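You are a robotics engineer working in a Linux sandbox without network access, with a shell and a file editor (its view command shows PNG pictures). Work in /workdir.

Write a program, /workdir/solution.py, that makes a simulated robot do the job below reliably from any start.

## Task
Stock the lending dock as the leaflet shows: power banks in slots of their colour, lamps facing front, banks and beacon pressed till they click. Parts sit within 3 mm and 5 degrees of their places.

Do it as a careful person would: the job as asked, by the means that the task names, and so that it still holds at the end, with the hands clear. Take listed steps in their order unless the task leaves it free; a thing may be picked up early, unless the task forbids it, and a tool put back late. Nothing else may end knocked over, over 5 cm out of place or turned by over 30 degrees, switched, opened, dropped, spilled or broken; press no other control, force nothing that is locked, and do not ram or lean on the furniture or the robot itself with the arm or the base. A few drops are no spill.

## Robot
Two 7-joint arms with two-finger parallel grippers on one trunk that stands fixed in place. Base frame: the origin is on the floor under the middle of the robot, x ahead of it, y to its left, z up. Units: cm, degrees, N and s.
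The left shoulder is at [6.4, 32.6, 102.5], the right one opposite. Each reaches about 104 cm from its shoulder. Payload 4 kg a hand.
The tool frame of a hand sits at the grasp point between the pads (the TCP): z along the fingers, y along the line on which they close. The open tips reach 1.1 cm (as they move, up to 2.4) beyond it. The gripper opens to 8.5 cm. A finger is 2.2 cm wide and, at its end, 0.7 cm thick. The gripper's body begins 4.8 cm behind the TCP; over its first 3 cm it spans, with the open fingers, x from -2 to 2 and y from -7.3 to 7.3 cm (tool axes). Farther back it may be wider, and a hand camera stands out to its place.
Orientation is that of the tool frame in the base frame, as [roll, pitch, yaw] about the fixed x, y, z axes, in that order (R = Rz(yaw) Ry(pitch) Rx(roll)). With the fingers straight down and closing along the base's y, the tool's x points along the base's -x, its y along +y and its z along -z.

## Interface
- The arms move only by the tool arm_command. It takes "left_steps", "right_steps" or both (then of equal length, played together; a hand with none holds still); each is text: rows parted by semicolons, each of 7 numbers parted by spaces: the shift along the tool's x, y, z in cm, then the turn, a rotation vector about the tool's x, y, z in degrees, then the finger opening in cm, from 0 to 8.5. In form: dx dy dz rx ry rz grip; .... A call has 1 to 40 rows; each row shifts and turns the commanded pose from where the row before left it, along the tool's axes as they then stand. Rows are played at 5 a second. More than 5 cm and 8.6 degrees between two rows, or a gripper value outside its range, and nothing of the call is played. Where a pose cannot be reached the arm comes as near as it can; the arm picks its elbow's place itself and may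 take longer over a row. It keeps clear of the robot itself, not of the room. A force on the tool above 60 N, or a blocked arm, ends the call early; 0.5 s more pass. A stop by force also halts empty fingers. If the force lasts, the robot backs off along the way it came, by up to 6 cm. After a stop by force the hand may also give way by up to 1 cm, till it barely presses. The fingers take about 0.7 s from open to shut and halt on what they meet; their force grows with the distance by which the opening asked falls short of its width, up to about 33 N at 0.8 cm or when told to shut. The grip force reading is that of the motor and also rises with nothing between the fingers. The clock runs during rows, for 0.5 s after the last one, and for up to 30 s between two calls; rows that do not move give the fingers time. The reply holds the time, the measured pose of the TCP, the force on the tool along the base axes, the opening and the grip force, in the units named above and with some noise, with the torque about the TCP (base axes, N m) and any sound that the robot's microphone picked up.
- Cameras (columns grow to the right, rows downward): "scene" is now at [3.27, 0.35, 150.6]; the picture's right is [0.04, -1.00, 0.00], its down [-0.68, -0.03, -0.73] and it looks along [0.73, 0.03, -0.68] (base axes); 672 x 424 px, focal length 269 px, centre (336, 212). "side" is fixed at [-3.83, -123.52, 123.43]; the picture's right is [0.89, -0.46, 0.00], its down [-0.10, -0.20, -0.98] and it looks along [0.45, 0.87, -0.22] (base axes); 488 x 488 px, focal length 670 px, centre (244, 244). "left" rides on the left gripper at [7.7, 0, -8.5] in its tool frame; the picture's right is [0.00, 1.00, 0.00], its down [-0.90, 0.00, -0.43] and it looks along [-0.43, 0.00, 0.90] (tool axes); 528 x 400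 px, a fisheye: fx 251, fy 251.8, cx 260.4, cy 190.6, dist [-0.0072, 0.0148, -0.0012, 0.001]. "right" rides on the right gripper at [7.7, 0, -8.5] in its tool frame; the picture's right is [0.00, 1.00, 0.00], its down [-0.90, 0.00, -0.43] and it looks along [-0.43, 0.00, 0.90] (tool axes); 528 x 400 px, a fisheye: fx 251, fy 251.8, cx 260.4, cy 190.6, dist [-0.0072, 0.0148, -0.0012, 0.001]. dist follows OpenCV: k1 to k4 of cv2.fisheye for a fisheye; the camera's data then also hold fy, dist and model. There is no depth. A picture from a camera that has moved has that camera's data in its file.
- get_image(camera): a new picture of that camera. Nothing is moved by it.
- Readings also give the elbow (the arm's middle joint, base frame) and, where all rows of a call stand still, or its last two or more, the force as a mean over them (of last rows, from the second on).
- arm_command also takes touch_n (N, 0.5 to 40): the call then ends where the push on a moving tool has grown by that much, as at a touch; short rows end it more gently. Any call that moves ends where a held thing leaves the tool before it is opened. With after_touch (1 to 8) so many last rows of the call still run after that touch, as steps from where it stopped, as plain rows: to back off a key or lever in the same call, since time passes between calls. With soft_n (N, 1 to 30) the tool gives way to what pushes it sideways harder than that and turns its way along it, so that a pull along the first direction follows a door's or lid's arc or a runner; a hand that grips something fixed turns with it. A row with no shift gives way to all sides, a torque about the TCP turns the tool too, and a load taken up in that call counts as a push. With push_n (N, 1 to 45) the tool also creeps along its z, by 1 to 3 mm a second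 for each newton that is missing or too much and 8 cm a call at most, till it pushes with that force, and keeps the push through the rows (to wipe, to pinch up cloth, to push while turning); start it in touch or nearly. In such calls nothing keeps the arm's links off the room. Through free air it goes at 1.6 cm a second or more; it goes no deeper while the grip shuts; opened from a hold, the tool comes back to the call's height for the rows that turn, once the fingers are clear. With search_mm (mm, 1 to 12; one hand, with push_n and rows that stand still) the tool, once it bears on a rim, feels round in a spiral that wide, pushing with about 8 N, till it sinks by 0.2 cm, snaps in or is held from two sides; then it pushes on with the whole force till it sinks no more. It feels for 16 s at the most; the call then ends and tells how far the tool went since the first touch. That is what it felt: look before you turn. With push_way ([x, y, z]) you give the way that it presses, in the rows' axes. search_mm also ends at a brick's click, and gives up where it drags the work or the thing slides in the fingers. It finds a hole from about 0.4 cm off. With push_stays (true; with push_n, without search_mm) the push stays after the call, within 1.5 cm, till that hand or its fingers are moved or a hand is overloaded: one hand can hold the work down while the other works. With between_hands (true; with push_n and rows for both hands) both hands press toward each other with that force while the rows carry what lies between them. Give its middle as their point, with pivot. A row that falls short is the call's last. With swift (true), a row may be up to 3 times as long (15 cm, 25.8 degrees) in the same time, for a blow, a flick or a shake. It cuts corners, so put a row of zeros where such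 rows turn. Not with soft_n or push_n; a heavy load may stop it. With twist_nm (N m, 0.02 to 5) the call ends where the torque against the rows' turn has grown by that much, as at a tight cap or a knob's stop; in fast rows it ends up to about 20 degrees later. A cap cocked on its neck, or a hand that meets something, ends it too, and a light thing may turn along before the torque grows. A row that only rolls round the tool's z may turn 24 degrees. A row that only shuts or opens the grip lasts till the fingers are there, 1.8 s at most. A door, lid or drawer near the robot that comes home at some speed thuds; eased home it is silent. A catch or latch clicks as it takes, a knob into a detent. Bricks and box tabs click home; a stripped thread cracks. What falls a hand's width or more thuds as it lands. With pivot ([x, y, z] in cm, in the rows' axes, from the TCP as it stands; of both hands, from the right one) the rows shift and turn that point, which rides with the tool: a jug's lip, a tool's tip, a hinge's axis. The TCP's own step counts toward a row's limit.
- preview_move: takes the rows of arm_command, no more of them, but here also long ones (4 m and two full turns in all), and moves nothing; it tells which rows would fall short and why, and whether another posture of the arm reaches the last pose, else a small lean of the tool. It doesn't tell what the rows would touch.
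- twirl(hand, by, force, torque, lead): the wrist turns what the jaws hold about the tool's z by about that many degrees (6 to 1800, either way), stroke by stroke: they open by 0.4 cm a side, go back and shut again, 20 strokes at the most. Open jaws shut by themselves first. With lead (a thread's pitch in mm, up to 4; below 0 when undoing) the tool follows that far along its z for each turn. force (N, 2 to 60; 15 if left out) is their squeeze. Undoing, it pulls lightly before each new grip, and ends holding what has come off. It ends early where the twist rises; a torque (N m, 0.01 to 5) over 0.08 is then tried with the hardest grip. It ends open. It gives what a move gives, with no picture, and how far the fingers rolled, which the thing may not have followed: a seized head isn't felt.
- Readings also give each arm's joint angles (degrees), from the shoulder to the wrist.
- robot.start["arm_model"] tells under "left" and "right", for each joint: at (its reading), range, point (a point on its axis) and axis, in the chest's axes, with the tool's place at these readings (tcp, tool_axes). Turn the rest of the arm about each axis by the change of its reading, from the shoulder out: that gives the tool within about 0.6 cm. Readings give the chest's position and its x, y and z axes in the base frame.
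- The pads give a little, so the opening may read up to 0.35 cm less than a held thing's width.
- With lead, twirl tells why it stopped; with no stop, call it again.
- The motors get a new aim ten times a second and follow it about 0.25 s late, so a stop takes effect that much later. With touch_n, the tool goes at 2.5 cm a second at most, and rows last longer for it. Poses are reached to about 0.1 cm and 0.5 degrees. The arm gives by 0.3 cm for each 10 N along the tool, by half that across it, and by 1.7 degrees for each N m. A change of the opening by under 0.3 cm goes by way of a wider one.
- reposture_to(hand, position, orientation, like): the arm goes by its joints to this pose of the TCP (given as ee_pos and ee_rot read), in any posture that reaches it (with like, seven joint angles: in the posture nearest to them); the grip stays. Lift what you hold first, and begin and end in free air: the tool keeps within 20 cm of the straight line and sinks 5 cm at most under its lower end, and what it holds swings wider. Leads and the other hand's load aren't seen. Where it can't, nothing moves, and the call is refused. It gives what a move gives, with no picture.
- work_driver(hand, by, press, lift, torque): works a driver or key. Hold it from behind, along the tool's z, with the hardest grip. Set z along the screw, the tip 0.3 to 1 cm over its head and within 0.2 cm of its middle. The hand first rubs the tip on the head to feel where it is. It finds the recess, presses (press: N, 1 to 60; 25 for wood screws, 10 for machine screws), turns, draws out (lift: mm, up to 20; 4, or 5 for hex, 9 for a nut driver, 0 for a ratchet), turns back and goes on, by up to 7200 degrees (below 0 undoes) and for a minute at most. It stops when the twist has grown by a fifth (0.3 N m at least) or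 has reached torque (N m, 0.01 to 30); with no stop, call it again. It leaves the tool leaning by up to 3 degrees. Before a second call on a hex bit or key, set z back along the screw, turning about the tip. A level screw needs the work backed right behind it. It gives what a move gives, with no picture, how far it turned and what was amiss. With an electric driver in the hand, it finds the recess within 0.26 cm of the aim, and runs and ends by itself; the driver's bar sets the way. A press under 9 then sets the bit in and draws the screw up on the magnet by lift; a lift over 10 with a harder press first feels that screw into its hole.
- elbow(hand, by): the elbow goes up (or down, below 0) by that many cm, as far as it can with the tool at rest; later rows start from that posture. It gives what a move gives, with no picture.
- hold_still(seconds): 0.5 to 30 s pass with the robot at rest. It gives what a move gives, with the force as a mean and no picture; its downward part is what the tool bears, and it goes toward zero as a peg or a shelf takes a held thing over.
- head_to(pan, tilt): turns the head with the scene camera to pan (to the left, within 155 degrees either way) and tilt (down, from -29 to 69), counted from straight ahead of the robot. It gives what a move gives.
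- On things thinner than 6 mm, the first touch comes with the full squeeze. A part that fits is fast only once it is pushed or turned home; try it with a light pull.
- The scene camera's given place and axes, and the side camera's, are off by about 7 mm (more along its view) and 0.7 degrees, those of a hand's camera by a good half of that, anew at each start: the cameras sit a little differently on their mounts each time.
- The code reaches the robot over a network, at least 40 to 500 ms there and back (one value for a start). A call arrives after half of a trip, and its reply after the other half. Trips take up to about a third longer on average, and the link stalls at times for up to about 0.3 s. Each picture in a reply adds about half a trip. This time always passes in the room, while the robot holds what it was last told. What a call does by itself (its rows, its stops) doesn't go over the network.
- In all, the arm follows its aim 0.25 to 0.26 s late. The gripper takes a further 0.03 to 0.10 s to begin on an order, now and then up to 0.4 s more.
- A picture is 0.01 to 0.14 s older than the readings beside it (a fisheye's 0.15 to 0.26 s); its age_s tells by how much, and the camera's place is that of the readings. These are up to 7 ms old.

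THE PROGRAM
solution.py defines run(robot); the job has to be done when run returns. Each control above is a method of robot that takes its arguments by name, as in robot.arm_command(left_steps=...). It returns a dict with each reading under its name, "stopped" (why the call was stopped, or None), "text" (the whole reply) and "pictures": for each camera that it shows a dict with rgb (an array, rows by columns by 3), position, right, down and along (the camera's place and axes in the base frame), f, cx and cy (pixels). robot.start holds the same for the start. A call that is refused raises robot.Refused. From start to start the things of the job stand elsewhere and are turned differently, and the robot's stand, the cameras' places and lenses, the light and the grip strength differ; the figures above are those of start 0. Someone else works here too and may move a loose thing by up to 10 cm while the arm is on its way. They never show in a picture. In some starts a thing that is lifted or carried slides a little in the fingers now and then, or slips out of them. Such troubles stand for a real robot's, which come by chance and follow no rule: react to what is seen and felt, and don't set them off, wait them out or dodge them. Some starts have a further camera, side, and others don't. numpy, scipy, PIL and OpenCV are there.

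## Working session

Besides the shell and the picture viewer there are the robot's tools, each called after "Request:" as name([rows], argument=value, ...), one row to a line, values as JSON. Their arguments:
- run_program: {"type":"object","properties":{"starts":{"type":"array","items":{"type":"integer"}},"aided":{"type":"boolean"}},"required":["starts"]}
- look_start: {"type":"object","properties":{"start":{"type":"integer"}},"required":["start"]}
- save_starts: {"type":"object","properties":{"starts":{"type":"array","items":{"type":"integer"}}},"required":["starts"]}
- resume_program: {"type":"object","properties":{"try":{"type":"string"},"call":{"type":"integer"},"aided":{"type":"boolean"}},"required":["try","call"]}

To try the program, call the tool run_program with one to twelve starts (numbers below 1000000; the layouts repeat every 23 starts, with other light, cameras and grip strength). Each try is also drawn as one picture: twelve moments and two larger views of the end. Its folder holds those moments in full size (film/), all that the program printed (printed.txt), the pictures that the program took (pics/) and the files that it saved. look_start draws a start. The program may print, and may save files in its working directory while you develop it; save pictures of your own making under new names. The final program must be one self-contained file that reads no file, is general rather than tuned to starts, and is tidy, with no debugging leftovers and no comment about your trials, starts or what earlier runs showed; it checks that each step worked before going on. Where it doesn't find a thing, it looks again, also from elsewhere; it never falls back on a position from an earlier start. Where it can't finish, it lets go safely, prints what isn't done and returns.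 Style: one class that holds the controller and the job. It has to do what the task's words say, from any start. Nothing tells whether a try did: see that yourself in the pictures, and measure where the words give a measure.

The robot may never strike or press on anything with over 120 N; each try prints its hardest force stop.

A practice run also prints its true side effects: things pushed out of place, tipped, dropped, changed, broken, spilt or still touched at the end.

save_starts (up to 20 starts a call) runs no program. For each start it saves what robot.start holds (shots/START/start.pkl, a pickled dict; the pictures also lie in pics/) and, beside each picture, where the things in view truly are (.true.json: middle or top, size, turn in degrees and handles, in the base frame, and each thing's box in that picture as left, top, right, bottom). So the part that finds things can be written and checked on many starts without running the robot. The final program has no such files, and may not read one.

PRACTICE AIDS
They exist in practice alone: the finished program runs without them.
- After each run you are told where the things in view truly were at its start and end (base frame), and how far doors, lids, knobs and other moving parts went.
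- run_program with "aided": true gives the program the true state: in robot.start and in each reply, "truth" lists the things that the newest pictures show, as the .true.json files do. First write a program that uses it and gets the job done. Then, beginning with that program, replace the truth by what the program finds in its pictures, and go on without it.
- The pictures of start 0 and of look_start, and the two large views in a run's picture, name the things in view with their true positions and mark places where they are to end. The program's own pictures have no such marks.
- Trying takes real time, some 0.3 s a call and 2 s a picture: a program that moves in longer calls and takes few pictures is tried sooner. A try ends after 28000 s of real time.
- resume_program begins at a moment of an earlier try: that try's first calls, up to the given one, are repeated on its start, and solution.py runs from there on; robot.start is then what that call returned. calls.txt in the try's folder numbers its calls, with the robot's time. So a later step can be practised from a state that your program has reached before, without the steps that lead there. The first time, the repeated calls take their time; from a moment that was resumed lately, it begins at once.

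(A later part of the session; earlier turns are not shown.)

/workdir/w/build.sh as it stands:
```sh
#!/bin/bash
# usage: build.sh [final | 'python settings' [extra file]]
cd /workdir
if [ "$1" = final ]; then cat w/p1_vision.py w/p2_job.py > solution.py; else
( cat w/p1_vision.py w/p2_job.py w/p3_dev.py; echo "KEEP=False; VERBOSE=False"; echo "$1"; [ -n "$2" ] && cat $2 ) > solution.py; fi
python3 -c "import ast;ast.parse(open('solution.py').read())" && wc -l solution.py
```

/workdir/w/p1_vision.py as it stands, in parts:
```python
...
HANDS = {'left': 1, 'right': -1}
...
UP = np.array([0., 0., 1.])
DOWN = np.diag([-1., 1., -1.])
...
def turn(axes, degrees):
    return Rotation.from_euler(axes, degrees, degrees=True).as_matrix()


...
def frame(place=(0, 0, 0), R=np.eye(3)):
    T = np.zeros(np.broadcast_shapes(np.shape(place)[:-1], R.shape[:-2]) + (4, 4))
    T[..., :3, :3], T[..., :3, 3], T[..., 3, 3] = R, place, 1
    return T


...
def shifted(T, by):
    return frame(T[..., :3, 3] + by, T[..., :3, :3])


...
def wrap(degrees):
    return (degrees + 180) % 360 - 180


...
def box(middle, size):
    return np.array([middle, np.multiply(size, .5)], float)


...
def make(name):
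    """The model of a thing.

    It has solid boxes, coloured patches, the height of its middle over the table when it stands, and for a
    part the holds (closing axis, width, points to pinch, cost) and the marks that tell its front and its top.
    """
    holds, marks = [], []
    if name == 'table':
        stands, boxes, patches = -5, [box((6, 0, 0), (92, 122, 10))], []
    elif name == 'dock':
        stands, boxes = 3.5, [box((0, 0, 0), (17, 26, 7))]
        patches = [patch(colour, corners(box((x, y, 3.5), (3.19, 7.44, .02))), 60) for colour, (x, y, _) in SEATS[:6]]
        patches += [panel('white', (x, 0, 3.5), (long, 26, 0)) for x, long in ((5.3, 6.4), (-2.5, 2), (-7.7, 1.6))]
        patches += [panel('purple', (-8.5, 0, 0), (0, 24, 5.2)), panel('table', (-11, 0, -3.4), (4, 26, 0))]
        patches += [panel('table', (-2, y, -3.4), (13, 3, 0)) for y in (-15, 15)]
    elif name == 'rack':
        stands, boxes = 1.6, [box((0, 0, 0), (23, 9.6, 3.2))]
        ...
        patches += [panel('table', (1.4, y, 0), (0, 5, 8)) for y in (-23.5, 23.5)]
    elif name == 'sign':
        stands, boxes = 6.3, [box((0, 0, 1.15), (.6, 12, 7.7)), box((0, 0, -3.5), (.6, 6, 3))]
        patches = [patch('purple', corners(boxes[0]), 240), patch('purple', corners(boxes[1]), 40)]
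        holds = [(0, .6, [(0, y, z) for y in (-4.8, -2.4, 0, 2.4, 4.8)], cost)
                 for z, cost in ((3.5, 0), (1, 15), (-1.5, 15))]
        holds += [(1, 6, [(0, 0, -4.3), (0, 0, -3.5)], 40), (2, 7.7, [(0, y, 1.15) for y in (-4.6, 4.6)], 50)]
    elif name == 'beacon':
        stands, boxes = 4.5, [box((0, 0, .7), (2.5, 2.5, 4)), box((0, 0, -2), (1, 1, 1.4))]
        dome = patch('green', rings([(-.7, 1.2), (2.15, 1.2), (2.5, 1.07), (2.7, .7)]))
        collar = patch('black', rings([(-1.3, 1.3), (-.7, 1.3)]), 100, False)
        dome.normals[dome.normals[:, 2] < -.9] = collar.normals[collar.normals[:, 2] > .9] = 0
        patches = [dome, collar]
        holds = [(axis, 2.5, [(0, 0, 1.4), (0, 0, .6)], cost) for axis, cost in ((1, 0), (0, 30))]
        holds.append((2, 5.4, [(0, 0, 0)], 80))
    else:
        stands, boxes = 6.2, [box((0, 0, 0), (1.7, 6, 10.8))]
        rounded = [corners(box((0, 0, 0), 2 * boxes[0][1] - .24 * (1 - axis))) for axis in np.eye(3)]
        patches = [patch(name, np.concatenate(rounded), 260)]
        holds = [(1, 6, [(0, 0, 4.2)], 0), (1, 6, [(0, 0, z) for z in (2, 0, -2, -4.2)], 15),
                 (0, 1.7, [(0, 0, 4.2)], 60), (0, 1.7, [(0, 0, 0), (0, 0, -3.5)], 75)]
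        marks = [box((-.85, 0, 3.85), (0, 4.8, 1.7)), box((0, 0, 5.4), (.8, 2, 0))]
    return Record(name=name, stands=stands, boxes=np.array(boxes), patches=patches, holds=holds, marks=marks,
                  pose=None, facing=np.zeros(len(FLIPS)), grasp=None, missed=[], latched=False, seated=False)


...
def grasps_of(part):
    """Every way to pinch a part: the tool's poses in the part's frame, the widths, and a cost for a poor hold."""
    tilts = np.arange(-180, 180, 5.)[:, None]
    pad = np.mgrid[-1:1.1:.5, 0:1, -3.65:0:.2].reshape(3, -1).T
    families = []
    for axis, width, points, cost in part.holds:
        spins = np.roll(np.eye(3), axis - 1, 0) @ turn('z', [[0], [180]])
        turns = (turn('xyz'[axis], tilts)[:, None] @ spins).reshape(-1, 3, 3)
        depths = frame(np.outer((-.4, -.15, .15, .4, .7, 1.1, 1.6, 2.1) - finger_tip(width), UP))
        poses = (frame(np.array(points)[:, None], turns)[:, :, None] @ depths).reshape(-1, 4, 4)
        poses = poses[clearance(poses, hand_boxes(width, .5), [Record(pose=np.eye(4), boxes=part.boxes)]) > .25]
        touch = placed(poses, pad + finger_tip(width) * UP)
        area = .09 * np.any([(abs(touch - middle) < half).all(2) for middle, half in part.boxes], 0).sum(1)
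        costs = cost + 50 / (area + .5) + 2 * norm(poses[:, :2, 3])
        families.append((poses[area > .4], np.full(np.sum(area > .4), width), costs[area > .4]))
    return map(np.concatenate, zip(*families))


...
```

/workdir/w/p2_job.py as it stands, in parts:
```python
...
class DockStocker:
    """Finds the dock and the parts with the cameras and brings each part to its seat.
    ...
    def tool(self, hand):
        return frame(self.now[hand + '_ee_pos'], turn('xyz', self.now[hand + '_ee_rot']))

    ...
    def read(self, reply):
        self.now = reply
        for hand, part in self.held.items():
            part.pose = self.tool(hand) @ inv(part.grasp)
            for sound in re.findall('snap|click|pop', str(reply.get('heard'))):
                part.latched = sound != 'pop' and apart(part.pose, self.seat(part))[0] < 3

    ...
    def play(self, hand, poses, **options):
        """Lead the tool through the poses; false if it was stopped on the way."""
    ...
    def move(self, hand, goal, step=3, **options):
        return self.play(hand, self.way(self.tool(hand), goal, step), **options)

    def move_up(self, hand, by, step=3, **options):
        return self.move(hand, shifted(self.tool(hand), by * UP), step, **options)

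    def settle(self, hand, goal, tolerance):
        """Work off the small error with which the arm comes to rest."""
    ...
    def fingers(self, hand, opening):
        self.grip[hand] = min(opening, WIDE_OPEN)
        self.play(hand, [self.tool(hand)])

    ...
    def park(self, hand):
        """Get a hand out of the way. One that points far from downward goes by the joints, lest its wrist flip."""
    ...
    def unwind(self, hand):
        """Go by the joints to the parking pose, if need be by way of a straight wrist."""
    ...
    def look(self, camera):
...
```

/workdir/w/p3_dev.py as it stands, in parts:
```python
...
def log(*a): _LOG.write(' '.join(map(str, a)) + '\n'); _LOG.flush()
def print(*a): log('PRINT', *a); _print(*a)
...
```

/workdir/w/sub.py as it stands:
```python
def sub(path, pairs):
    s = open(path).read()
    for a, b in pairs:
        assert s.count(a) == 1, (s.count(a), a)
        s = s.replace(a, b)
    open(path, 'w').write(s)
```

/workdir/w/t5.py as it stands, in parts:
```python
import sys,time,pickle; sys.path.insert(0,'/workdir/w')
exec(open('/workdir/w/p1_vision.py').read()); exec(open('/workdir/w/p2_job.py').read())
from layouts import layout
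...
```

Request:
run_program(starts=[4610,4605,218], aided=true)

```text
start 4610: the program ran to its end; ended at 527 s after 251 calls; force stops 0; side effects: none; picture: runs/038_start4610/film.png
truly, at the start (base frame, cm): dock sign middle [59.6, 25.1, 80.3], turned -99.0 degrees; red power bank middle [64.4, -25.8, 80.2], turned -69.0 degrees; teal power bank middle [53.8, 26.0, 80.2], turned -99.0 degrees; yellow power bank middle [42.5, 27.8, 80.2], turned 81.0 degrees; yellow power bank middle [69.6, -23.8, 80.2], turned -69.0 degrees; red power bank middle [48.1, 26.9, 80.2], turned -99.0 degrees; teal power bank middle [59.1, -27.9, 80.2], turned 111.0 degrees; ready beacon middle [53.5, -30.1, 78.5], turned -69.0 degrees; returns rack middle [50.9, 26.5, 75.6], turned -99.0 degrees; lending dock middle [55.5, 0.0, 77.5], turned -90.0 degrees
truly, at the end (base frame, cm): dock sign middle [59.6, 25.1, 80.3], turned -99.0 degrees; red power bank middle [64.3, -26.0, 80.2], turned -68.0 degrees; teal power bank middle [53.8, 26.0, 80.2], turned -99.0 degrees; yellow power bank middle [42.5, 27.8, 80.2], turned 81.0 degrees; yellow power bank middle [69.5, -23.9, 80.2], turned -68.0 degrees; red power bank middle [48.1, 26.9, 80.2], turned -99.0 degrees; teal power bank middle [59.1, -28.1, 80.2], turned 112.0 degrees; ready beacon middle [41.4, -29.3, 75.3], turned -124.0 degrees; lending dock middle [55.5, 0.0, 77.5], turned -90.0 degrees; returns rack middle [61.6, -27.0, 75.6], turned -68.0 degrees; leaflet middle [87.4, -10.1, 87.3], turned -87.0 degrees; returns rack middle [50.9, 26.5, 75.6], turned -99.0 degrees
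4 it is not in the fingers

start 4605: the program ran to its end; ended at 1122 s after 611 calls; force stops 0; side effects: none; picture: runs/038_start4605/film.png
truly, at the start (base frame, cm): dock sign middle [63.2, 22.5, 80.3], turned -67.0 degrees; red power bank middle [60.8, -33.0, 80.2], turned -98.0 degrees; teal power bank middle [57.7, 20.2, 80.2], turned -67.0 degrees; yellow power bank middle [47.2, 15.8, 80.2], turned 113.0 degrees; yellow power bank middle [66.3, -33.8, 80.2], turned -98.0 degrees; red power bank middle [52.5, 18.0, 80.2], turned -67.0 degrees; teal power bank middle [55.1, -32.1, 80.2], turned 82.0 degrees; ready beacon middle [49.2, -31.3, 78.5], turned -98.0 degrees; returns rack middle [55.1, 19.1, 75.6], turned -67.0 degrees; lending dock middle [60.5, -10.0, 77.5], turned -90.0 degrees; returns rack middle [57.9, -32.5, 75.6], turned -98.0 degrees
truly, at the end (base frame, cm): dock sign middle [63.2, 22.5, 80.3], turned -67.0 degrees; red power bank middle [60.8, -33.0, 80.2], turned -98.0 degrees; teal power bank middle [57.7, 20.2, 80.2], turned -67.0 degrees; yellow power bank middle [47.2, 15.8, 80.2], turned 113.0 degrees; yellow power bank middle [66.3, -33.8, 80.2], turned -98.0 degrees; red power bank middle [52.5, 18.0, 80.2], turned -67.0 degrees; teal power bank middle [55.1, -32.2, 80.2], turned 82.0 degrees; ready beacon middle [49.3, -31.3, 78.5], turned 6.0 degrees; returns rack middle [57.9, -32.6, 75.6], turned -98.0 degrees; lending dock middle [60.5, -10.0, 77.5], turned -90.0 degrees; returns rack middle [55.1, 19.1, 75.6], turned -67.0 degrees
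11 it is not in the fingers

start 218: the program ran to its end; ended at 1132 s after 575 calls; force stops 0; side effects: none; picture: runs/038_start218/film.png
truly, at the start (base frame, cm): dock sign middle [65.3, 14.5, 80.3], turned -90.0 degrees; red power bank middle [60.6, -33.3, 80.2], turned -92.0 degrees; teal power bank middle [59.4, 14.5, 80.2], turned -90.0 degrees; yellow power bank middle [48.0, 14.6, 80.2], turned 90.0 degrees; yellow power bank middle [66.1, -33.5, 80.2], turned -92.0 degrees; red power bank middle [53.7, 14.6, 80.2], turned -90.0 degrees; teal power bank middle [54.9, -33.1, 80.2], turned 88.0 degrees; ready beacon middle [48.9, -32.8, 78.5], turned -92.0 degrees; returns rack middle [56.5, 14.5, 75.6], turned -90.0 degrees; lending dock middle [55.5, -10.0, 77.5], turned -90.0 degrees; returns rack middle [57.7, -33.2, 75.6], turned -92.0 degrees
truly, at the end (base frame, cm): dock sign middle [65.3, 14.5, 80.3], turned -90.0 degrees; red power bank middle [60.5, -33.4, 80.2], turned -92.0 degrees; teal power bank middle [59.4, 14.5, 80.2], turned -90.0 degrees; yellow power bank middle [48.0, 14.6, 80.2], turned 90.0 degrees; yellow power bank middle [66.1, -33.5, 80.2], turned -92.0 degrees; red power bank middle [53.7, 14.6, 80.2], turned -90.0 degrees; teal power bank middle [54.8, -33.2, 80.2], turned 88.0 degrees; ready beacon middle [61.6, -14.7, 82.3], turned 75.0 degrees; returns rack middle [57.6, -33.3, 75.6], turned -92.0 degrees; lending dock middle [55.5, -10.0, 77.5], turned -90.0 degrees; leaflet middle [88.8, -1.6, 87.3], turned -92.0 degrees; returns rack middle [56.5, 14.5, 75.6], turned -90.0 degrees
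10 it is not in the fingers
```

```bash
cd /workdir; cp w/final_036.py solution.py; md5sum solution.py; cat > w/t13.py <<'E'
# the beacon's turn relative to the hand, call by call
import sys,re,glob,numpy as np
from scipy.spatial.transform import Rotation as R
for d in sorted(glob.glob(f'/workdir/runs/{sys.argv[1]}*')):
    print('==',d.split('/')[-1]); last=None; o=[]
    for l in open(d+'/log.txt'):
        if l.startswith(('CYCLE','SEATED')): o.append('\n'+l.strip() if l[0]=='C' else f'| seated {last[0]:.0f} |')
        m=re.match(r'B (\d+) (\S*) ?\[([^\]]*)\] ([-\d.]+) (\d+) \[([^\]]*)\] \[([^\]]*)\] ([-\d.]+) \[([^\]]*)\] (.*)',l)
        if not m: continue
        yaw=float(m[4]); M=R.from_euler('xyz',eval(m[7]),degrees=True).as_matrix(); hy=np.degrees(np.arctan2(M[1,1],M[0,1])); held=float(m[8])<2.7
        if last:
            dy=(yaw-last[0]-(hy-last[1])*(held and last[2])+180)%360-180
            if abs(dy)>1.6: o.append(f"{m[1]}:{m[2].split('/',1)[-1][-24:]}{'*' if 'search' in m[10] else ''}={dy:.0f}")
        last=(yaw,hy,held)
    print(*o)
E
python3 w/t13.py 038_ | cut -c1-230
```

```text
88cf70f379bf989155dec818f0e9d227  solution.py
== 038_start218

CYCLE 0 | seated -90 | 89:travel=-8 
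CYCLE 1 | seated -98 | 
CYCLE 2 | seated -99 | 
CYCLE 3 | seated -99 | 
CYCLE 4 | seated -99 | 
CYCLE 5 | seated -99 | 
CYCLE 6 | seated -100 | 
CYCLE 7 | seated -99 | 
CYCLE 8 | seated -99 | 
CYCLE 9 | seated -98 | 
CYCLE 10 | seated -99 | 575:travel=175
== 038_start4605

CYCLE 0 | seated -90 | 
CYCLE 1 | seated -91 | 
CYCLE 2 | seated -92 | 
CYCLE 3 | seated -92 | 
CYCLE 4 | seated -93 | 
CYCLE 5 | seated -93 | 
CYCLE 6 | seated -92 | 
CYCLE 7 | seated -93 | 
CYCLE 8 | seated -93 | 
CYCLE 9 514:line_up/travel=-3 | seated -97 | 
CYCLE 10 | seated -99 | 
CYCLE 11 611:line_up/travel=111
== 038_start4610

CYCLE 0 | seated -90 | 
CYCLE 1 | seated -91 | 137:travel=-7 
CYCLE 2 | seated -98 | 187:back=-4 
CYCLE 3 | seated -102 | 
CYCLE 4 251:line_up/travel=143
```

```bash
cd /workdir; s(){ echo == $1 $2; grep -E "^B ($2) " runs/038_start$1/log.txt | cut -c1-170; }; s 218 '8[5-9]|9[0-2]'; s 4605 '50[89]|51[0-6]'; s 4610 '13[3-9]|14[01]'; s 4610 '18[3-9]'; s 4610 '24[7-9]|25[01]'; s 4605 '60[7-9]|61[01]'; s 218 '57[1-5]'
```

```text
== 218 8[5-9]|9[0-2]
B 85 back/pick/close_on/fingers [61.3, -19.5, 82.3] -90.0 0 [61.17, -19.53, 84.12] [180.0, 0.0, -0.1] 2.41 [-0.3, -1.5, 2.3] None 
B 86 back [61.2, -19.5, 86.4] -90.0 0 [61.11, -19.54, 88.17] [180.0, 0.0, -0.1] 2.41 [-0.3, 0.5, 0.2] pop 
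B 88 back/travel [49.1, -32.8, 92.4] -92.0 0 [48.94, -32.83, 94.19] [-179.9, 0.0, -2.0] 2.41 [0.3, -0.9, -0.2] None 
B 89 back/travel [49.1, -32.9, 84.3] -100.0 0 [48.91, -32.87, 86.1] [-179.9, 0.0, -2.0] 2.39 [-0.3, -0.5, 0.9] None 
B 90 back [49.0, -32.9, 79.8] -101.0 0 [48.91, -32.91, 81.84] [179.6, 0.2, -2.0] 2.39 [-1.5, -0.2, 1.5] None 
B 91 back [49.0, -32.9, 78.5] -101.0 0 [48.85, -32.94, 80.5] [-179.8, 0.4, -2.0] 2.39 [-0.6, 0.2, 0.0] None search
B 92 back/release/fingers [49.0, -32.9, 78.5] -101.0 0 [48.85, -32.94, 80.5] [-179.8, 0.4, -2.0] 3.91 [-1.1, -0.3, 0.0] None 
== 4605 50[89]|51[0-6]
B 508 pick [49.1, -31.4, 78.5] -101.0 0 [49.12, -31.51, 84.72] [179.9, 0.0, -8.2] 4.02 [0.7, 0.2, 0.6] None 
B 509 pick/close_on [49.1, -31.4, 78.5] -101.0 0 [49.01, -31.45, 80.23] [179.9, 0.0, -8.2] 4.02 [0.1, 0.9, -0.1] None 
B 510 pick/close_on/settle [49.1, -31.4, 78.5] -101.0 0 [49.11, -31.34, 80.23] [179.9, 0.0, -7.7] 4.02 [-0.2, 0.3, -0.3] None 
B 511 pick/close_on/fingers [49.1, -31.4, 78.5] -101.0 0 [49.1, -31.39, 80.29] [179.9, 0.0, -7.7] 2.41 [-0.7, 0.5, 2.8] None 
B 512 carry [49.1, -31.5, 82.4] -101.0 1 [49.07, -31.5, 84.14] [179.9, -0.1, -7.7] 2.41 [0.2, -0.3, -0.2] None 
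B 514 carry/line_up/travel [66.5, -19.4, 89.7] -97.0 0 [66.49, -19.45, 91.57] [-179.9, 0.0, -0.4] 2.36 [0.3, 0.7, -0.8] None 
B 515 carry/line_up/travel [66.1, -19.8, 85.9] -97.0 0 [66.1, -19.8, 87.78] [-179.9, 0.0, -0.4] 2.36 [0.8, -0.1, 0.1] None 
== 4610 13[3-9]|14[01]
B 133 back/pick/close_on/fingers [61.3, -9.5, 82.3] -91.0 0 [61.23, -9.5, 84.07] [-179.9, 0.0, -0.2] 2.42 [-0.3, -0.4, 0.9] None 
B 134 back [61.3, -9.5, 86.3] -91.0 0 [61.22, -9.53, 88.07] [-179.9, 0.0, -0.2] 2.42 [0.4, -0.3, 0.3] pop 
B 136 back/travel [53.6, -30.0, 92.5] -69.0 0 [53.55, -30.06, 94.26] [179.9, 0.0, 21.8] 2.42 [-0.8, 0.3, -0.5] None 
B 137 back/travel [53.5, -30.0, 84.4] -76.0 0 [53.37, -30.09, 86.34] [179.9, 0.0, 21.8] 2.38 [0.0, -0.5, 0.3] None 
B 138 back/settle [53.6, -30.0, 84.3] -76.0 0 [53.53, -30.02, 86.22] [179.9, 0.0, 21.8] 2.38 [0.4, 0.0, -0.8] None 
B 139 back/settle [53.6, -30.0, 84.3] -76.0 0 [53.55, -30.06, 86.26] [179.9, 0.0, 21.8] 2.38 [0.3, 0.1, -1.4] None 
B 140 back/settle [53.5, -30.0, 84.3] -76.0 0 [53.42, -30.05, 86.27] [179.9, 0.0, 21.8] 2.38 [0.3, -0.4, -0.2] None 
B 141 back/settle [53.6, -30.0, 84.3] -76.0 0 [53.57, -30.02, 86.25] [179.9, 0.0, 21.8] 2.38 [-0.1, 0.2, 0.2] None 
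== 4610 18[3-9]
B 184 back/pick [61.3, -9.5, 82.3] -98.0 0 [61.23, -9.49, 88.58] [-180.0, 0.1, 0.1] 3.96 [-0.6, -0.2, 0.2] None 
B 185 back/pick/close_on [61.3, -9.5, 82.3] -98.0 0 [61.19, -9.5, 84.03] [-180.0, 0.1, 0.1] 3.96 [0.3, -0.7, 0.5] None 
B 186 back/pick/close_on/fingers [61.3, -9.5, 82.3] -98.0 0 [61.19, -9.52, 84.06] [-179.9, -0.2, 0.1] 2.48 [0.0, -0.2, 0.3] None 
B 187 back [61.4, -9.5, 84.1] -102.0 1 [61.21, -9.54, 88.07] [-180.0, -0.2, 0.1] 2.32 [0.5, 0.4, 0.9] pop 
B 189 back/travel [53.6, -30.0, 90.3] -80.0 1 [53.44, -30.08, 94.24] [180.0, 0.1, 21.8] 2.32 [-0.2, -0.1, 0.0] None 
== 4610 24[7-9]|25[01]
B 247 pick/close_on [53.5, -30.2, 78.5] -80.0 0 [53.47, -30.28, 80.23] [179.9, -0.1, 22.1] 3.99 [0.2, 0.7, 0.2] None 
B 248 pick/close_on/fingers [53.5, -30.2, 78.5] -80.0 0 [53.46, -30.28, 80.27] [179.9, -0.2, 22.1] 2.42 [-0.6, 0.3, -0.3] None 
B 249 carry [53.6, -30.3, 82.5] -80.0 0 [53.52, -30.28, 84.3] [179.9, -0.2, 22.1] 2.35 [-0.6, 0.0, -0.1] None 
B 251 carry/line_up/travel [42.1, -28.6, 75.3] 41.0 92 [61.3, -9.42, 89.59] [-179.9, 0.3, -0.3] 0.0 [-0.8, 0.0, -0.5] None 
== 4605 60[7-9]|61[01]
B 607 pick/close_on/settle [49.1, -31.2, 78.5] -106.0 0 [49.17, -31.29, 80.21] [179.9, 0.2, -7.9] 4.05 [0.2, 0.3, -0.5] None 
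B 608 pick/close_on/fingers [49.1, -31.3, 78.5] -106.0 1 [49.2, -31.29, 80.24] [180.0, 0.1, -7.9] 2.39 [0.4, -0.7, 1.7] None 
B 609 carry [49.1, -31.2, 82.4] -106.0 1 [49.18, -31.26, 84.13] [179.9, 0.1, -7.9] 2.39 [-0.1, -0.4, -0.5] None 
B 611 carry/line_up/travel [49.3, -31.3, 78.5] 6.0 92 [51.83, -29.25, 94.43] [-180.0, 0.3, -6.8] 0.0 [0.9, 0.8, -0.5] thud 
== 218 57[1-5]
B 571 back/pick/close_on [61.3, -19.5, 82.3] -99.0 0 [61.15, -19.49, 83.94] [179.9, -0.2, 0.3] 4.02 [0.2, 0.1, -0.2] None 
B 572 back/pick/close_on/fingers [61.3, -19.5, 82.3] -99.0 0 [61.13, -19.49, 83.99] [179.9, 0.1, 0.3] 2.47 [0.6, -1.2, -0.5] None 
B 573 back [61.4, -19.4, 86.3] -99.0 0 [61.25, -19.45, 87.98] [179.9, 0.1, 0.3] 2.47 [-0.3, -0.1, 0.0] pop 
B 575 back/travel [61.6, -14.7, 82.3] 75.0 92 [57.61, -23.67, 92.59] [179.8, -0.1, -0.6] 0.0 [0.6, -2.0, 0.6] None 
```

```bash
cd /workdir; grep -l "^K " runs/*/log.txt; grep -h "^K " runs/*/log.txt | cut -c1-110 | head -40; for s in 218 4605 4610; do echo $s; grep -E "^B .*close_on/fingers" runs/038_start$s/log.txt | python3 -c "
import sys,re
for l in sys.stdin:
    m=re.match(r'B (\d+) (\S*) ?\[([^\]]*)\] ([-\d.]+) (\d+) \[([^\]]*)\] \[([^\]]*)\] ([-\d.]+)',l)
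    print(f'{float(m[4])+90-eval(m[7])[2]:.0f}:{m[8]}',end=' ')
print()"; done
```

```text
runs/028_start229/log.txt
runs/028_start251/log.txt
runs/029_start251/log.txt
runs/031_start215/log.txt
runs/031_start218/log.txt
K 0 left look [ -24   21   -1  125  -76   54 -102] 54.0
K   parked [-32  11 -21  96   4  74 100] [0.  0.2] 44.4
K 1 left look [ -22   13   -4  126  -67   49 -116] 47.0
K   straight [-30  10 -19  97   3  73 101]
K   parked [-30  10 -19  97   3  73 101] [0.  0.2] 70.9
K 2 right look [-15  30 -15 125 -92  47 -90] 60.0
K   parked [-16  10  -2  97   0  73 -76] [0.1 0.2] 83.7
K 3 right look [ 31  22 -28 126 111  40  71] 53.0
K   straight [-19  10  -5  97   1  73 -76]
K   parked [-18  10  -5  97   1  74 -76] [0.1 0.2] 114.1
K 4 left look [  -9   31   -6  116  -83   51 -114] 58.0
K   parked [-35  11 -24  96   4  74  99] [0.  0.2] 141.1
K 5 left look [ -16   22   -9  124  -86   43 -103] 54.0
K   straight [-30  11 -19  96   4  74 100]
K   parked [-30  10 -19  97   4  73 100] [0.  0.1] 167.6
K 6 right look [ 31  21 -36 115  84  38 100] 46.0
K   parked [-14  10   1  97   0  73 -76] [0.  0.2] 194.5
K 7 right look [-14  29 -15 125 -93  47 -90] 60.0
K   straight [-15  10   0  97   0  73 -76]
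K   parked [-15   9   0  97   0  73 -76] [0.1 0.2] 206.6
K 8 left look [ -17   28   -2  122  -77   59 -108] 58.0
K   parked [-35  11 -25  96   5  74  99] [0.1 0.2] 233.0
K 9 left look [ -15   28   -6  122  -80   55 -110] 58.0
K   straight [-30  10 -19  97   3  73 100]
K   parked [-30  11 -19  97   4  73 100] [0.1 0. ] 259.8
K 10 right look [-15  29 -15 122 -94  42 -98] 58.0
K   parked [-17  10  -3  97   0  73 -76] [0.  0.1] 272.6
K 11 right look [102  37  72 131  38 -31 102] 56.0
K   straight [ 11  10  30  98  -5  73 -70]
K   parked [-16  10  -2  97   0  74 -76] [0.  0.2] 305.0
K 12 left look [-22  26  -8 125 -91  48 -91] 58.0
K   parked [-35  11 -25  97   5  73  99] [0.  0.2] 330.6
K 13 left look [-13  20 -15 128 -96  37 -99] 54.0
K   straight [-33  11 -22  96   4  74 100]
K   parked [-32  11 -22  97   4  73  99] [0.  0.2] 357.1
K 14 right look [ 30  27 -45 102  71  49 136] 40.0
K   parked [-14  10   0  97   0  73 -76] [0.  0.3] 384.3
K 15 right look [-17  26 -12 126 -91  47 -96] 58.0
K   straight [-15  10  -1  97   0  73 -76]
K   parked [-15  10  -1  97   0  73 -76] [0.  0.2] 396.7
218
-0:2.39 0:2.41 -9:2.45 -8:2.46 -9:2.46 -9:2.38 -9:2.42 -9:2.38 -9:2.4 -10:2.45 -9:2.36 -9:2.41 -10:2.41 -10:2.4 -10:2.47 -9:2.44 -9:2.44 -9:2.49 -8:2.45 -8:2.4 -9:2.38 -9:2.47 
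4605
-1:2.39 -0:2.41 -2:2.4 -1:2.39 -1:2.41 -2:2.4 -3:2.41 -2:2.4 -2:2.41 -3:2.4 -2:2.53 -2:2.39 -2:2.39 -2:2.44 -2:2.38 -3:2.39 -2:2.39 -3:2.42 -3:2.41 -7:2.38 -8:2.4 -9:2.36 -8:2.39 
4610
-1:2.39 -0:2.41 -1:2.4 -1:2.42 -8:2.39 -8:2.48 -12:2.35 -12:2.44 -12:2.42 
```

```bash
cd /workdir; cat > w/x_facet.py <<'E'

def _run(self):
    for hand in HANDS:
        self.unwind(hand); self.park(hand)
    self.read(self.robot.head_to(pan=0, tilt=50)); self.look('scene')
    T = lambda: [t for t in self.now['truth'] if 'beacon' in t['name']][0]
    hand = 'right'; self.play(hand, [self.tool(hand)]); t = T(); place = np.array(t['centre'], float); y00 = t['yaw']
    self.grip[hand] = 4
    at = lambda yaw: frame(place + 1.5 * UP, turn('z', yaw + 90 + 180) @ DOWN)
    def rel():
        M = self.tool(hand); return round(wrap(T()['yaw'] + 90 - np.degrees(np.arctan2(M[1, 1], M[0, 1])) - 90 + 90) % 90 - (90 if wrap(T()['yaw'] + 90 - np.degrees(np.arctan2(M[1, 1], M[0, 1]))) % 90 > 45 else 0), 1)
    self.move(hand, shifted(at(y00), 20 * UP)); self.move(hand, shifted(at(y00), 6 * UP)); self.look(hand)
    for k in range(CYCLES):
        off = OFFS[k % len(OFFS)]
        goal = at(T()['yaw'] - off)
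        self.move(hand, goal, 2); self.settle(hand, goal, .07); self.fingers(hand, 0); r0 = rel(); o0 = self.now[hand + '_opening']; z0 = self.tool(hand)[2, 3] - T()['centre'][2]
        self.move_up(hand, 4, 1.5); self.move(hand, shifted(goal, (-6, 0, 12))); self.move(hand, shifted(goal, (-6, -12, 12))); self.move(hand, shifted(goal, 10 * UP)); self.move(hand, shifted(goal, 5 * UP))
        r1 = rel(); z1 = self.tool(hand)[2, 3] - T()['centre'][2]
        log('K', k, off, r0, r1, 'TURN' if abs(r1 - r0) > 1.6 else '', o0, self.now[hand + '_opening'], round(z1 - z0, 1))
        if self.now[hand + '_opening'] < 1: break
        fix = (place - T()['centre']) * (1, 1, 0)
        self.settle(hand, shifted(self.tool(hand), fix), .05); self.move_up(hand, place[2] + .1 - T()['centre'][2], 1, touch_n=4)
        if T()['centre'][2] > place[2] + .4: self.play(hand, [self.tool(hand)] * 2, push_n=6, search_mm=6)
        self.fingers(hand, 4)
        if T()['tilt'] > 10 or T()['centre'][2] > place[2] + .3: break
    self.move_up(hand, 10)
DockStocker.run = _run
E
w/build.sh "KEEP=False; VERBOSE=False; CYCLES=50; OFFS=(3,-12,-7.5,-18,12,-3)" w/x_facet.py
```

```text
1443 solution.py
```

Request:
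run_program(starts=[4610,4605,218,207,215,251], aided=true)

```text
start 4610: the program ran to its end; ended at 877 s after 579 calls; force stops 0; side effects: none; picture: runs/039_start4610/film.png
truly, at the start (base frame, cm): dock sign middle [59.6, 25.1, 80.3], turned -99.0 degrees; red power bank middle [64.4, -25.8, 80.2], turned -69.0 degrees; teal power bank middle [53.8, 26.0, 80.2], turned -99.0 degrees; yellow power bank middle [42.5, 27.8, 80.2], turned 81.0 degrees; yellow power bank middle [69.6, -23.8, 80.2], turned -69.0 degrees; red power bank middle [48.1, 26.9, 80.2], turned -99.0 degrees; teal power bank middle [59.1, -27.9, 80.2], turned 111.0 degrees; ready beacon middle [53.5, -30.1, 78.5], turned -69.0 degrees; returns rack middle [50.9, 26.5, 75.6], turned -99.0 degrees; lending dock middle [55.5, 0.0, 77.5], turned -90.0 degrees
truly, at the end (base frame, cm): dock sign middle [59.6, 25.1, 80.3], turned -99.0 degrees; red power bank middle [64.4, -25.8, 80.2], turned -69.0 degrees; teal power bank middle [53.8, 26.0, 80.2], turned -99.0 degrees; yellow power bank middle [42.5, 27.8, 80.2], turned 81.0 degrees; yellow power bank middle [69.6, -23.8, 80.2], turned -69.0 degrees; red power bank middle [48.1, 26.9, 80.2], turned -99.0 degrees; teal power bank middle [59.1, -27.9, 80.2], turned 111.0 degrees; ready beacon middle [53.5, -30.2, 78.5], turned -60.0 degrees; returns rack middle [61.7, -26.9, 75.6], turned -69.0 degrees; lending dock middle [55.5, 0.0, 77.5], turned -90.0 degrees; returns rack middle [50.9, 26.5, 75.6], turned -99.0 degrees; leaflet middle [87.4, -10.1, 87.3], turned -87.0 degrees

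start 4605: the program ran to its end; ended at 408 s after 258 calls; force stops 0; side effects: none; picture: runs/039_start4605/film.png
truly, at the start (base frame, cm): dock sign middle [63.2, 22.5, 80.3], turned -67.0 degrees; red power bank middle [60.8, -33.0, 80.2], turned -98.0 degrees; teal power bank middle [57.7, 20.2, 80.2], turned -67.0 degrees; yellow power bank middle [47.2, 15.8, 80.2], turned 113.0 degrees; yellow power bank middle [66.3, -33.8, 80.2], turned -98.0 degrees; red power bank middle [52.5, 18.0, 80.2], turned -67.0 degrees; teal power bank middle [55.1, -32.1, 80.2], turned 82.0 degrees; ready beacon middle [49.2, -31.3, 78.5], turned -98.0 degrees; returns rack middle [55.1, 19.1, 75.6], turned -67.0 degrees; lending dock middle [60.5, -10.0, 77.5], turned -90.0 degrees; returns rack middle [57.9, -32.5, 75.6], turned -98.0 degrees
truly, at the end (base frame, cm): dock sign middle [63.2, 22.5, 80.3], turned -67.0 degrees; red power bank middle [60.8, -33.0, 80.2], turned -98.0 degrees; teal power bank middle [57.7, 20.2, 80.2], turned -67.0 degrees; yellow power bank middle [47.2, 15.8, 80.2], turned 113.0 degrees; yellow power bank middle [66.3, -33.8, 80.2], turned -98.0 degrees; red power bank middle [52.5, 18.0, 80.2], turned -67.0 degrees; teal power bank middle [55.1, -32.1, 80.2], turned 82.0 degrees; ready beacon middle [41.0, -40.0, 75.3], turned 8.0 degrees; returns rack middle [57.9, -32.6, 75.6], turned -98.0 degrees; lending dock middle [60.5, -10.0, 77.5], turned -90.0 degrees; returns rack middle [55.1, 19.1, 75.6], turned -67.0 degrees

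start 218: the program ran to its end; ended at 134 s after 81 calls; force stops 0; side effects: none; picture: runs/039_start218/film.png
truly, at the start (base frame, cm): dock sign middle [65.3, 14.5, 80.3], turned -90.0 degrees; red power bank middle [60.6, -33.3, 80.2], turned -92.0 degrees; teal power bank middle [59.4, 14.5, 80.2], turned -90.0 degrees; yellow power bank middle [48.0, 14.6, 80.2], turned 90.0 degrees; yellow power bank middle [66.1, -33.5, 80.2], turned -92.0 degrees; red power bank middle [53.7, 14.6, 80.2], turned -90.0 degrees; teal power bank middle [54.9, -33.1, 80.2], turned 88.0 degrees; ready beacon middle [48.9, -32.8, 78.5], turned -92.0 degrees; returns rack middle [56.5, 14.5, 75.6], turned -90.0 degrees; lending dock middle [55.5, -10.0, 77.5], turned -90.0 degrees; returns rack middle [57.7, -33.2, 75.6], turned -92.0 degrees
truly, at the end (base frame, cm): dock sign middle [65.3, 14.5, 80.3], turned -90.0 degrees; red power bank middle [60.6, -33.3, 80.2], turned -92.0 degrees; teal power bank middle [59.4, 14.5, 80.2], turned -90.0 degrees; yellow power bank middle [48.0, 14.6, 80.2], turned 90.0 degrees; yellow power bank middle [66.1, -33.5, 80.2], turned -92.0 degrees; red power bank middle [53.7, 14.6, 80.2], turned -90.0 degrees; teal power bank middle [54.9, -33.1, 80.2], turned 88.0 degrees; ready beacon middle [50.8, -55.1, 75.3], turned 135.0 degrees; returns rack middle [57.7, -33.2, 75.6], turned -92.0 degrees; lending dock middle [55.5, -10.0, 77.5], turned -90.0 degrees; returns rack middle [56.5, 14.5, 75.6], turned -90.0 degrees

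start 207: the program ran to its end; ended at 540 s after 312 calls; force stops 0; side effects: none; picture: runs/039_start207/film.png
truly, at the start (base frame, cm): dock sign middle [72.3, 32.5, 80.3], turned -97.0 degrees; red power bank middle [72.2, -20.8, 80.2], turned -83.0 degrees; teal power bank middle [66.5, 33.2, 80.2], turned -97.0 degrees; yellow power bank middle [55.1, 34.6, 80.2], turned 83.0 degrees; yellow power bank middle [77.8, -20.1, 80.2], turned -83.0 degrees; red power bank middle [60.8, 33.9, 80.2], turned -97.0 degrees; teal power bank middle [66.5, -21.5, 80.2], turned 97.0 degrees; ready beacon middle [60.6, -22.2, 78.5], turned -83.0 degrees; returns rack middle [63.6, 33.6, 75.6], turned -97.0 degrees; returns rack middle [69.3, -21.1, 75.6], turned -83.0 degrees; lending dock middle [65.5, 5.0, 77.5], turned -90.0 degrees
truly, at the end (base frame, cm): dock sign middle [72.3, 32.5, 80.3], turned -97.0 degrees; red power bank middle [72.2, -20.8, 80.2], turned -83.0 degrees; teal power bank middle [66.5, 33.2, 80.2], turned -97.0 degrees; yellow power bank middle [55.1, 34.6, 80.2], turned 83.0 degrees; yellow power bank middle [77.8, -20.1, 80.2], turned -83.0 degrees; red power bank middle [60.8, 33.9, 80.2], turned -97.0 degrees; teal power bank middle [66.5, -21.5, 80.2], turned 97.0 degrees; ready beacon middle [55.1, -34.5, 75.3], turned 168.0 degrees; returns rack middle [69.3, -21.1, 75.6], turned -83.0 degrees; lending dock middle [65.5, 5.0, 77.5], turned -90.0 degrees; returns rack middle [63.6, 33.6, 75.6], turned -97.0 degrees

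start 215: the program ran to its end; ended at 42 s after 17 calls; force stops 0; side effects: none; picture: runs/039_start215/film.png
truly, at the start (base frame, cm): dock sign middle [62.2, 32.1, 80.3], turned -57.0 degrees; red power bank middle [56.8, -25.1, 80.2], turned -74.0 degrees; teal power bank middle [57.2, 28.9, 80.2], turned -57.0 degrees; yellow power bank middle [47.6, 22.7, 80.2], turned 123.0 degrees; yellow power bank middle [62.2, -23.6, 80.2], turned -74.0 degrees; red power bank middle [52.4, 25.8, 80.2], turned -57.0 degrees; teal power bank middle [51.3, -26.6, 80.2], turned 106.0 degrees; ready beacon middle [45.5, -28.2, 78.5], turned -74.0 degrees; lending dock middle [55.5, 0.0, 77.5], turned -90.0 degrees; returns rack middle [54.0, -25.9, 75.6], turned -74.0 degrees; returns rack middle [54.8, 27.3, 75.6], turned -57.0 degrees
truly, at the end (base frame, cm): dock sign middle [62.2, 32.1, 80.3], turned -57.0 degrees; red power bank middle [56.8, -25.1, 80.2], turned -74.0 degrees; teal power bank middle [57.2, 28.9, 80.2], turned -57.0 degrees; yellow power bank middle [47.6, 22.7, 80.2], turned 123.0 degrees; yellow power bank middle [62.2, -23.6, 80.2], turned -74.0 degrees; red power bank middle [52.4, 25.8, 80.2], turned -57.0 degrees; teal power bank middle [51.3, -26.6, 80.2], turned 106.0 degrees; ready beacon middle [36.1, -36.6, 75.3], turned -132.0 degrees; returns rack middle [54.0, -25.9, 75.6], turned -74.0 degrees; returns rack middle [54.8, 27.3, 75.6], turned -57.0 degrees; lending dock middle [55.5, 0.0, 77.5], turned -90.0 degrees

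start 251: the program ran to its end; ended at 506 s after 322 calls; force stops 0; side effects: none; picture: runs/039_start251/film.png
truly, at the start (base frame, cm): dock sign middle [71.5, 20.2, 80.3], turned -63.0 degrees; red power bank middle [71.5, -35.7, 80.2], turned -60.0 degrees; teal power bank middle [66.3, 17.5, 80.2], turned -63.0 degrees; yellow power bank middle [56.1, 12.3, 80.2], turned 117.0 degrees; yellow power bank middle [76.3, -32.9, 80.2], turned -60.0 degrees; red power bank middle [61.2, 14.9, 80.2], turned -63.0 degrees; teal power bank middle [66.6, -38.6, 80.2], turned 120.0 degrees; ready beacon middle [61.4, -41.6, 78.5], turned -60.0 degrees; returns rack middle [69.0, -37.2, 75.6], turned -60.0 degrees; lending dock middle [70.5, -10.0, 77.5], turned -90.0 degrees
truly, at the end (base frame, cm): dock sign middle [71.5, 20.2, 80.3], turned -63.0 degrees; red power bank middle [71.5, -35.7, 80.2], turned -60.0 degrees; teal power bank middle [66.3, 17.5, 80.2], turned -63.0 degrees; yellow power bank middle [56.1, 12.3, 80.2], turned 117.0 degrees; yellow power bank middle [76.3, -32.9, 80.2], turned -60.0 degrees; red power bank middle [61.2, 14.9, 80.2], turned -63.0 degrees; teal power bank middle [66.6, -38.6, 80.2], turned 120.0 degrees; ready beacon middle [56.0, -48.8, 75.3], turned 7.0 degrees; returns rack middle [69.0, -37.2, 75.6], turned -60.0 degrees; lending dock middle [70.5, -10.0, 77.5], turned -90.0 degrees; returns rack middle [63.7, 16.1, 75.6], turned -63.0 degrees
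```

```bash
cd /workdir; cp w/final_036.py solution.py; for d in runs/039_*; do echo "== $d $(grep -c '^K ' $d/log.txt) cycles"; awk '/^K / && (/TURN/ || $NF>0.25 || $NF<-0.25)' $d/log.txt | head -12; done; grep "^K " runs/039_start4610/log.txt | head -7
```

```text
== runs/039_start207 26 cycles
K 23 -3 -2.7 -6.1 TURN 2.53 2.5 0.1
K 25 -12 -12.1 -28.1 TURN 2.51 0.0 8.2
== runs/039_start215 1 cycles
K 0 3 3.1 35.1 TURN 2.5 0.01 8.2
== runs/039_start218 7 cycles
K 0 3 2.7 5.1 TURN 2.52 2.52 0.0
K 3 -18 -18.2 -25.3 TURN 2.52 2.51 0.1
K 6 3 3.1 -33.4 TURN 2.52 0.0 8.2
== runs/039_start251 26 cycles
K 5 -3 -3.1 -6.0 TURN 2.53 2.48 0.1
K 10 12 12.0 7.9 TURN 2.51 2.41 0.2
K 18 3 1.8 6.3 TURN 2.52 2.52 0.1
K 20 -7.5 -7.4 -8.3  2.49 2.34 0.4
K 21 -18 -18.3 -28.8 TURN 2.52 2.48 0.1
K 25 -12 -11.1 -16.1 TURN 2.53 0.0 8.0
== runs/039_start4605 19 cycles
K 3 -18 -18.1 -20.0 TURN 2.51 2.51 0.2
K 12 3 3.0 6.1 TURN 2.52 2.51 0.1
K 13 -12 -11.8 -8.8 TURN 2.52 2.37 0.3
K 18 3 3.1 23.0 TURN 2.53 0.0 8.4
== runs/039_start4610 50 cycles
K 7 -12 -12.0 -9.0 TURN 2.52 2.35 0.3
K 16 12 11.8 9.9 TURN 2.52 2.38 0.3
K 21 -18 -18.1 -10.1 TURN 2.53 2.36 0.3
K 32 -7.5 -7.7 -8.6  2.48 2.36 0.3
K 35 -3 -3.1 -6.1 TURN 2.5 2.48 0.2
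K 36 3 3.0 8.1 TURN 2.52 2.39 0.3
K 42 3 2.8 6.3 TURN 2.51 2.51 0.1
K 45 -18 -17.9 -22.9 TURN 2.54 2.54 0.1
K 0 3 3.1 3.0  2.5 2.5 -0.0
K 1 -12 -11.8 -11.9  2.52 2.52 0.0
K 2 -7.5 -7.6 -7.5  2.53 2.53 0.0
K 3 -18 -18.0 -18.1  2.49 2.49 -0.0
K 4 12 10.8 11.3  2.51 2.51 0.0
K 5 -3 -3.3 -3.9  2.52 2.52 -0.0
K 6 3 2.8 2.9  2.53 2.53 -0.0
```

```bash
cd /workdir; cp w/p1_vision.py w/p1_vision.036; cp w/p2_job.py w/p2_job.036; python3 - <<'E'
exec(open('w/sub.py').read())
sub('w/p1_vision.py', [
('''    part the holds (closing axis, width, points to pinch, cost) and the marks that tell its front and its top.
    """
    holds, marks = [], []
''','''    part the holds (closing axis, width, points to pinch, cost) and the marks that tell its front and its top.
    The holds are turned about z by `skew`: the twenty-sided beacon rolls in the fingers unless held by its flats.
    """
    holds, marks, skew = [], [], 0
'''),
('''        stands, boxes = 4.5, [box((0, 0, .7), (2.5, 2.5, 4)), box((0, 0, -2), (1, 1, 1.4))]
''','''        stands, boxes, skew = 4.5, [box((0, 0, .7), (2.5, 2.5, 4)), box((0, 0, -2), (1, 1, 1.4))], 9
'''),
('''    return Record(name=name, stands=stands, boxes=np.array(boxes), patches=patches, holds=holds, marks=marks,
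                  pose=None,''','''    return Record(name=name, stands=stands, boxes=np.array(boxes), patches=patches, holds=holds, marks=marks, skew=skew,
                  pose=None,'''),
('''        families.append((poses[area > .4], np.full(np.sum(area > .4), width), costs[area > .4]))
''','''        poses = frame(R=turn('z', part.skew)) @ poses[area > .4]
        families.append((poses, np.full(len(poses), width), costs[area > .4]))
''')])
E
awk 'length>120 {print FILENAME": "FNR": "length}' w/p1_vision.py w/p2_job.py; python3 w/t5.py "range(23)" | awk '{printf "%s:%s  ", $1, $8} END {print ""}'; w/build.sh "KEEP=False; VERBOSE=False; CYCLES=12" w/x_cycle.py
```

```text
0:r2.5:10,1.8,5  1:r2.5:0,1.8,0  2:r2.5:15,1.9,21  3:r2.5:0,1.8,0  4:r2.5:0,1.8,0  5:r2.5:0,1.8,0  6:r2.5:10,1.8,5  7:r2.5:0,1.8,0  8:r2.5:0,1.8,0  9:r2.5:0,1.8,0  10:r2.5:0,1.8,0  11:r2.5:0,1.8,0  12:r2.5:0,1.8,0  13:r2.5:0,2.3,0  14:r2.5:5,1.8,3  15:r2.5:0,1.8,0  16:r2.5:0,1.8,0  17:r2.5:5,1.8,6  18:l2.5:25,2.2,13  19:r2.5:5,1.8,3  20:r2.5:0,1.8,0  21:r2.5:10,1.8,5  22:r2.5:0,1.8,0  
1450 solution.py
```

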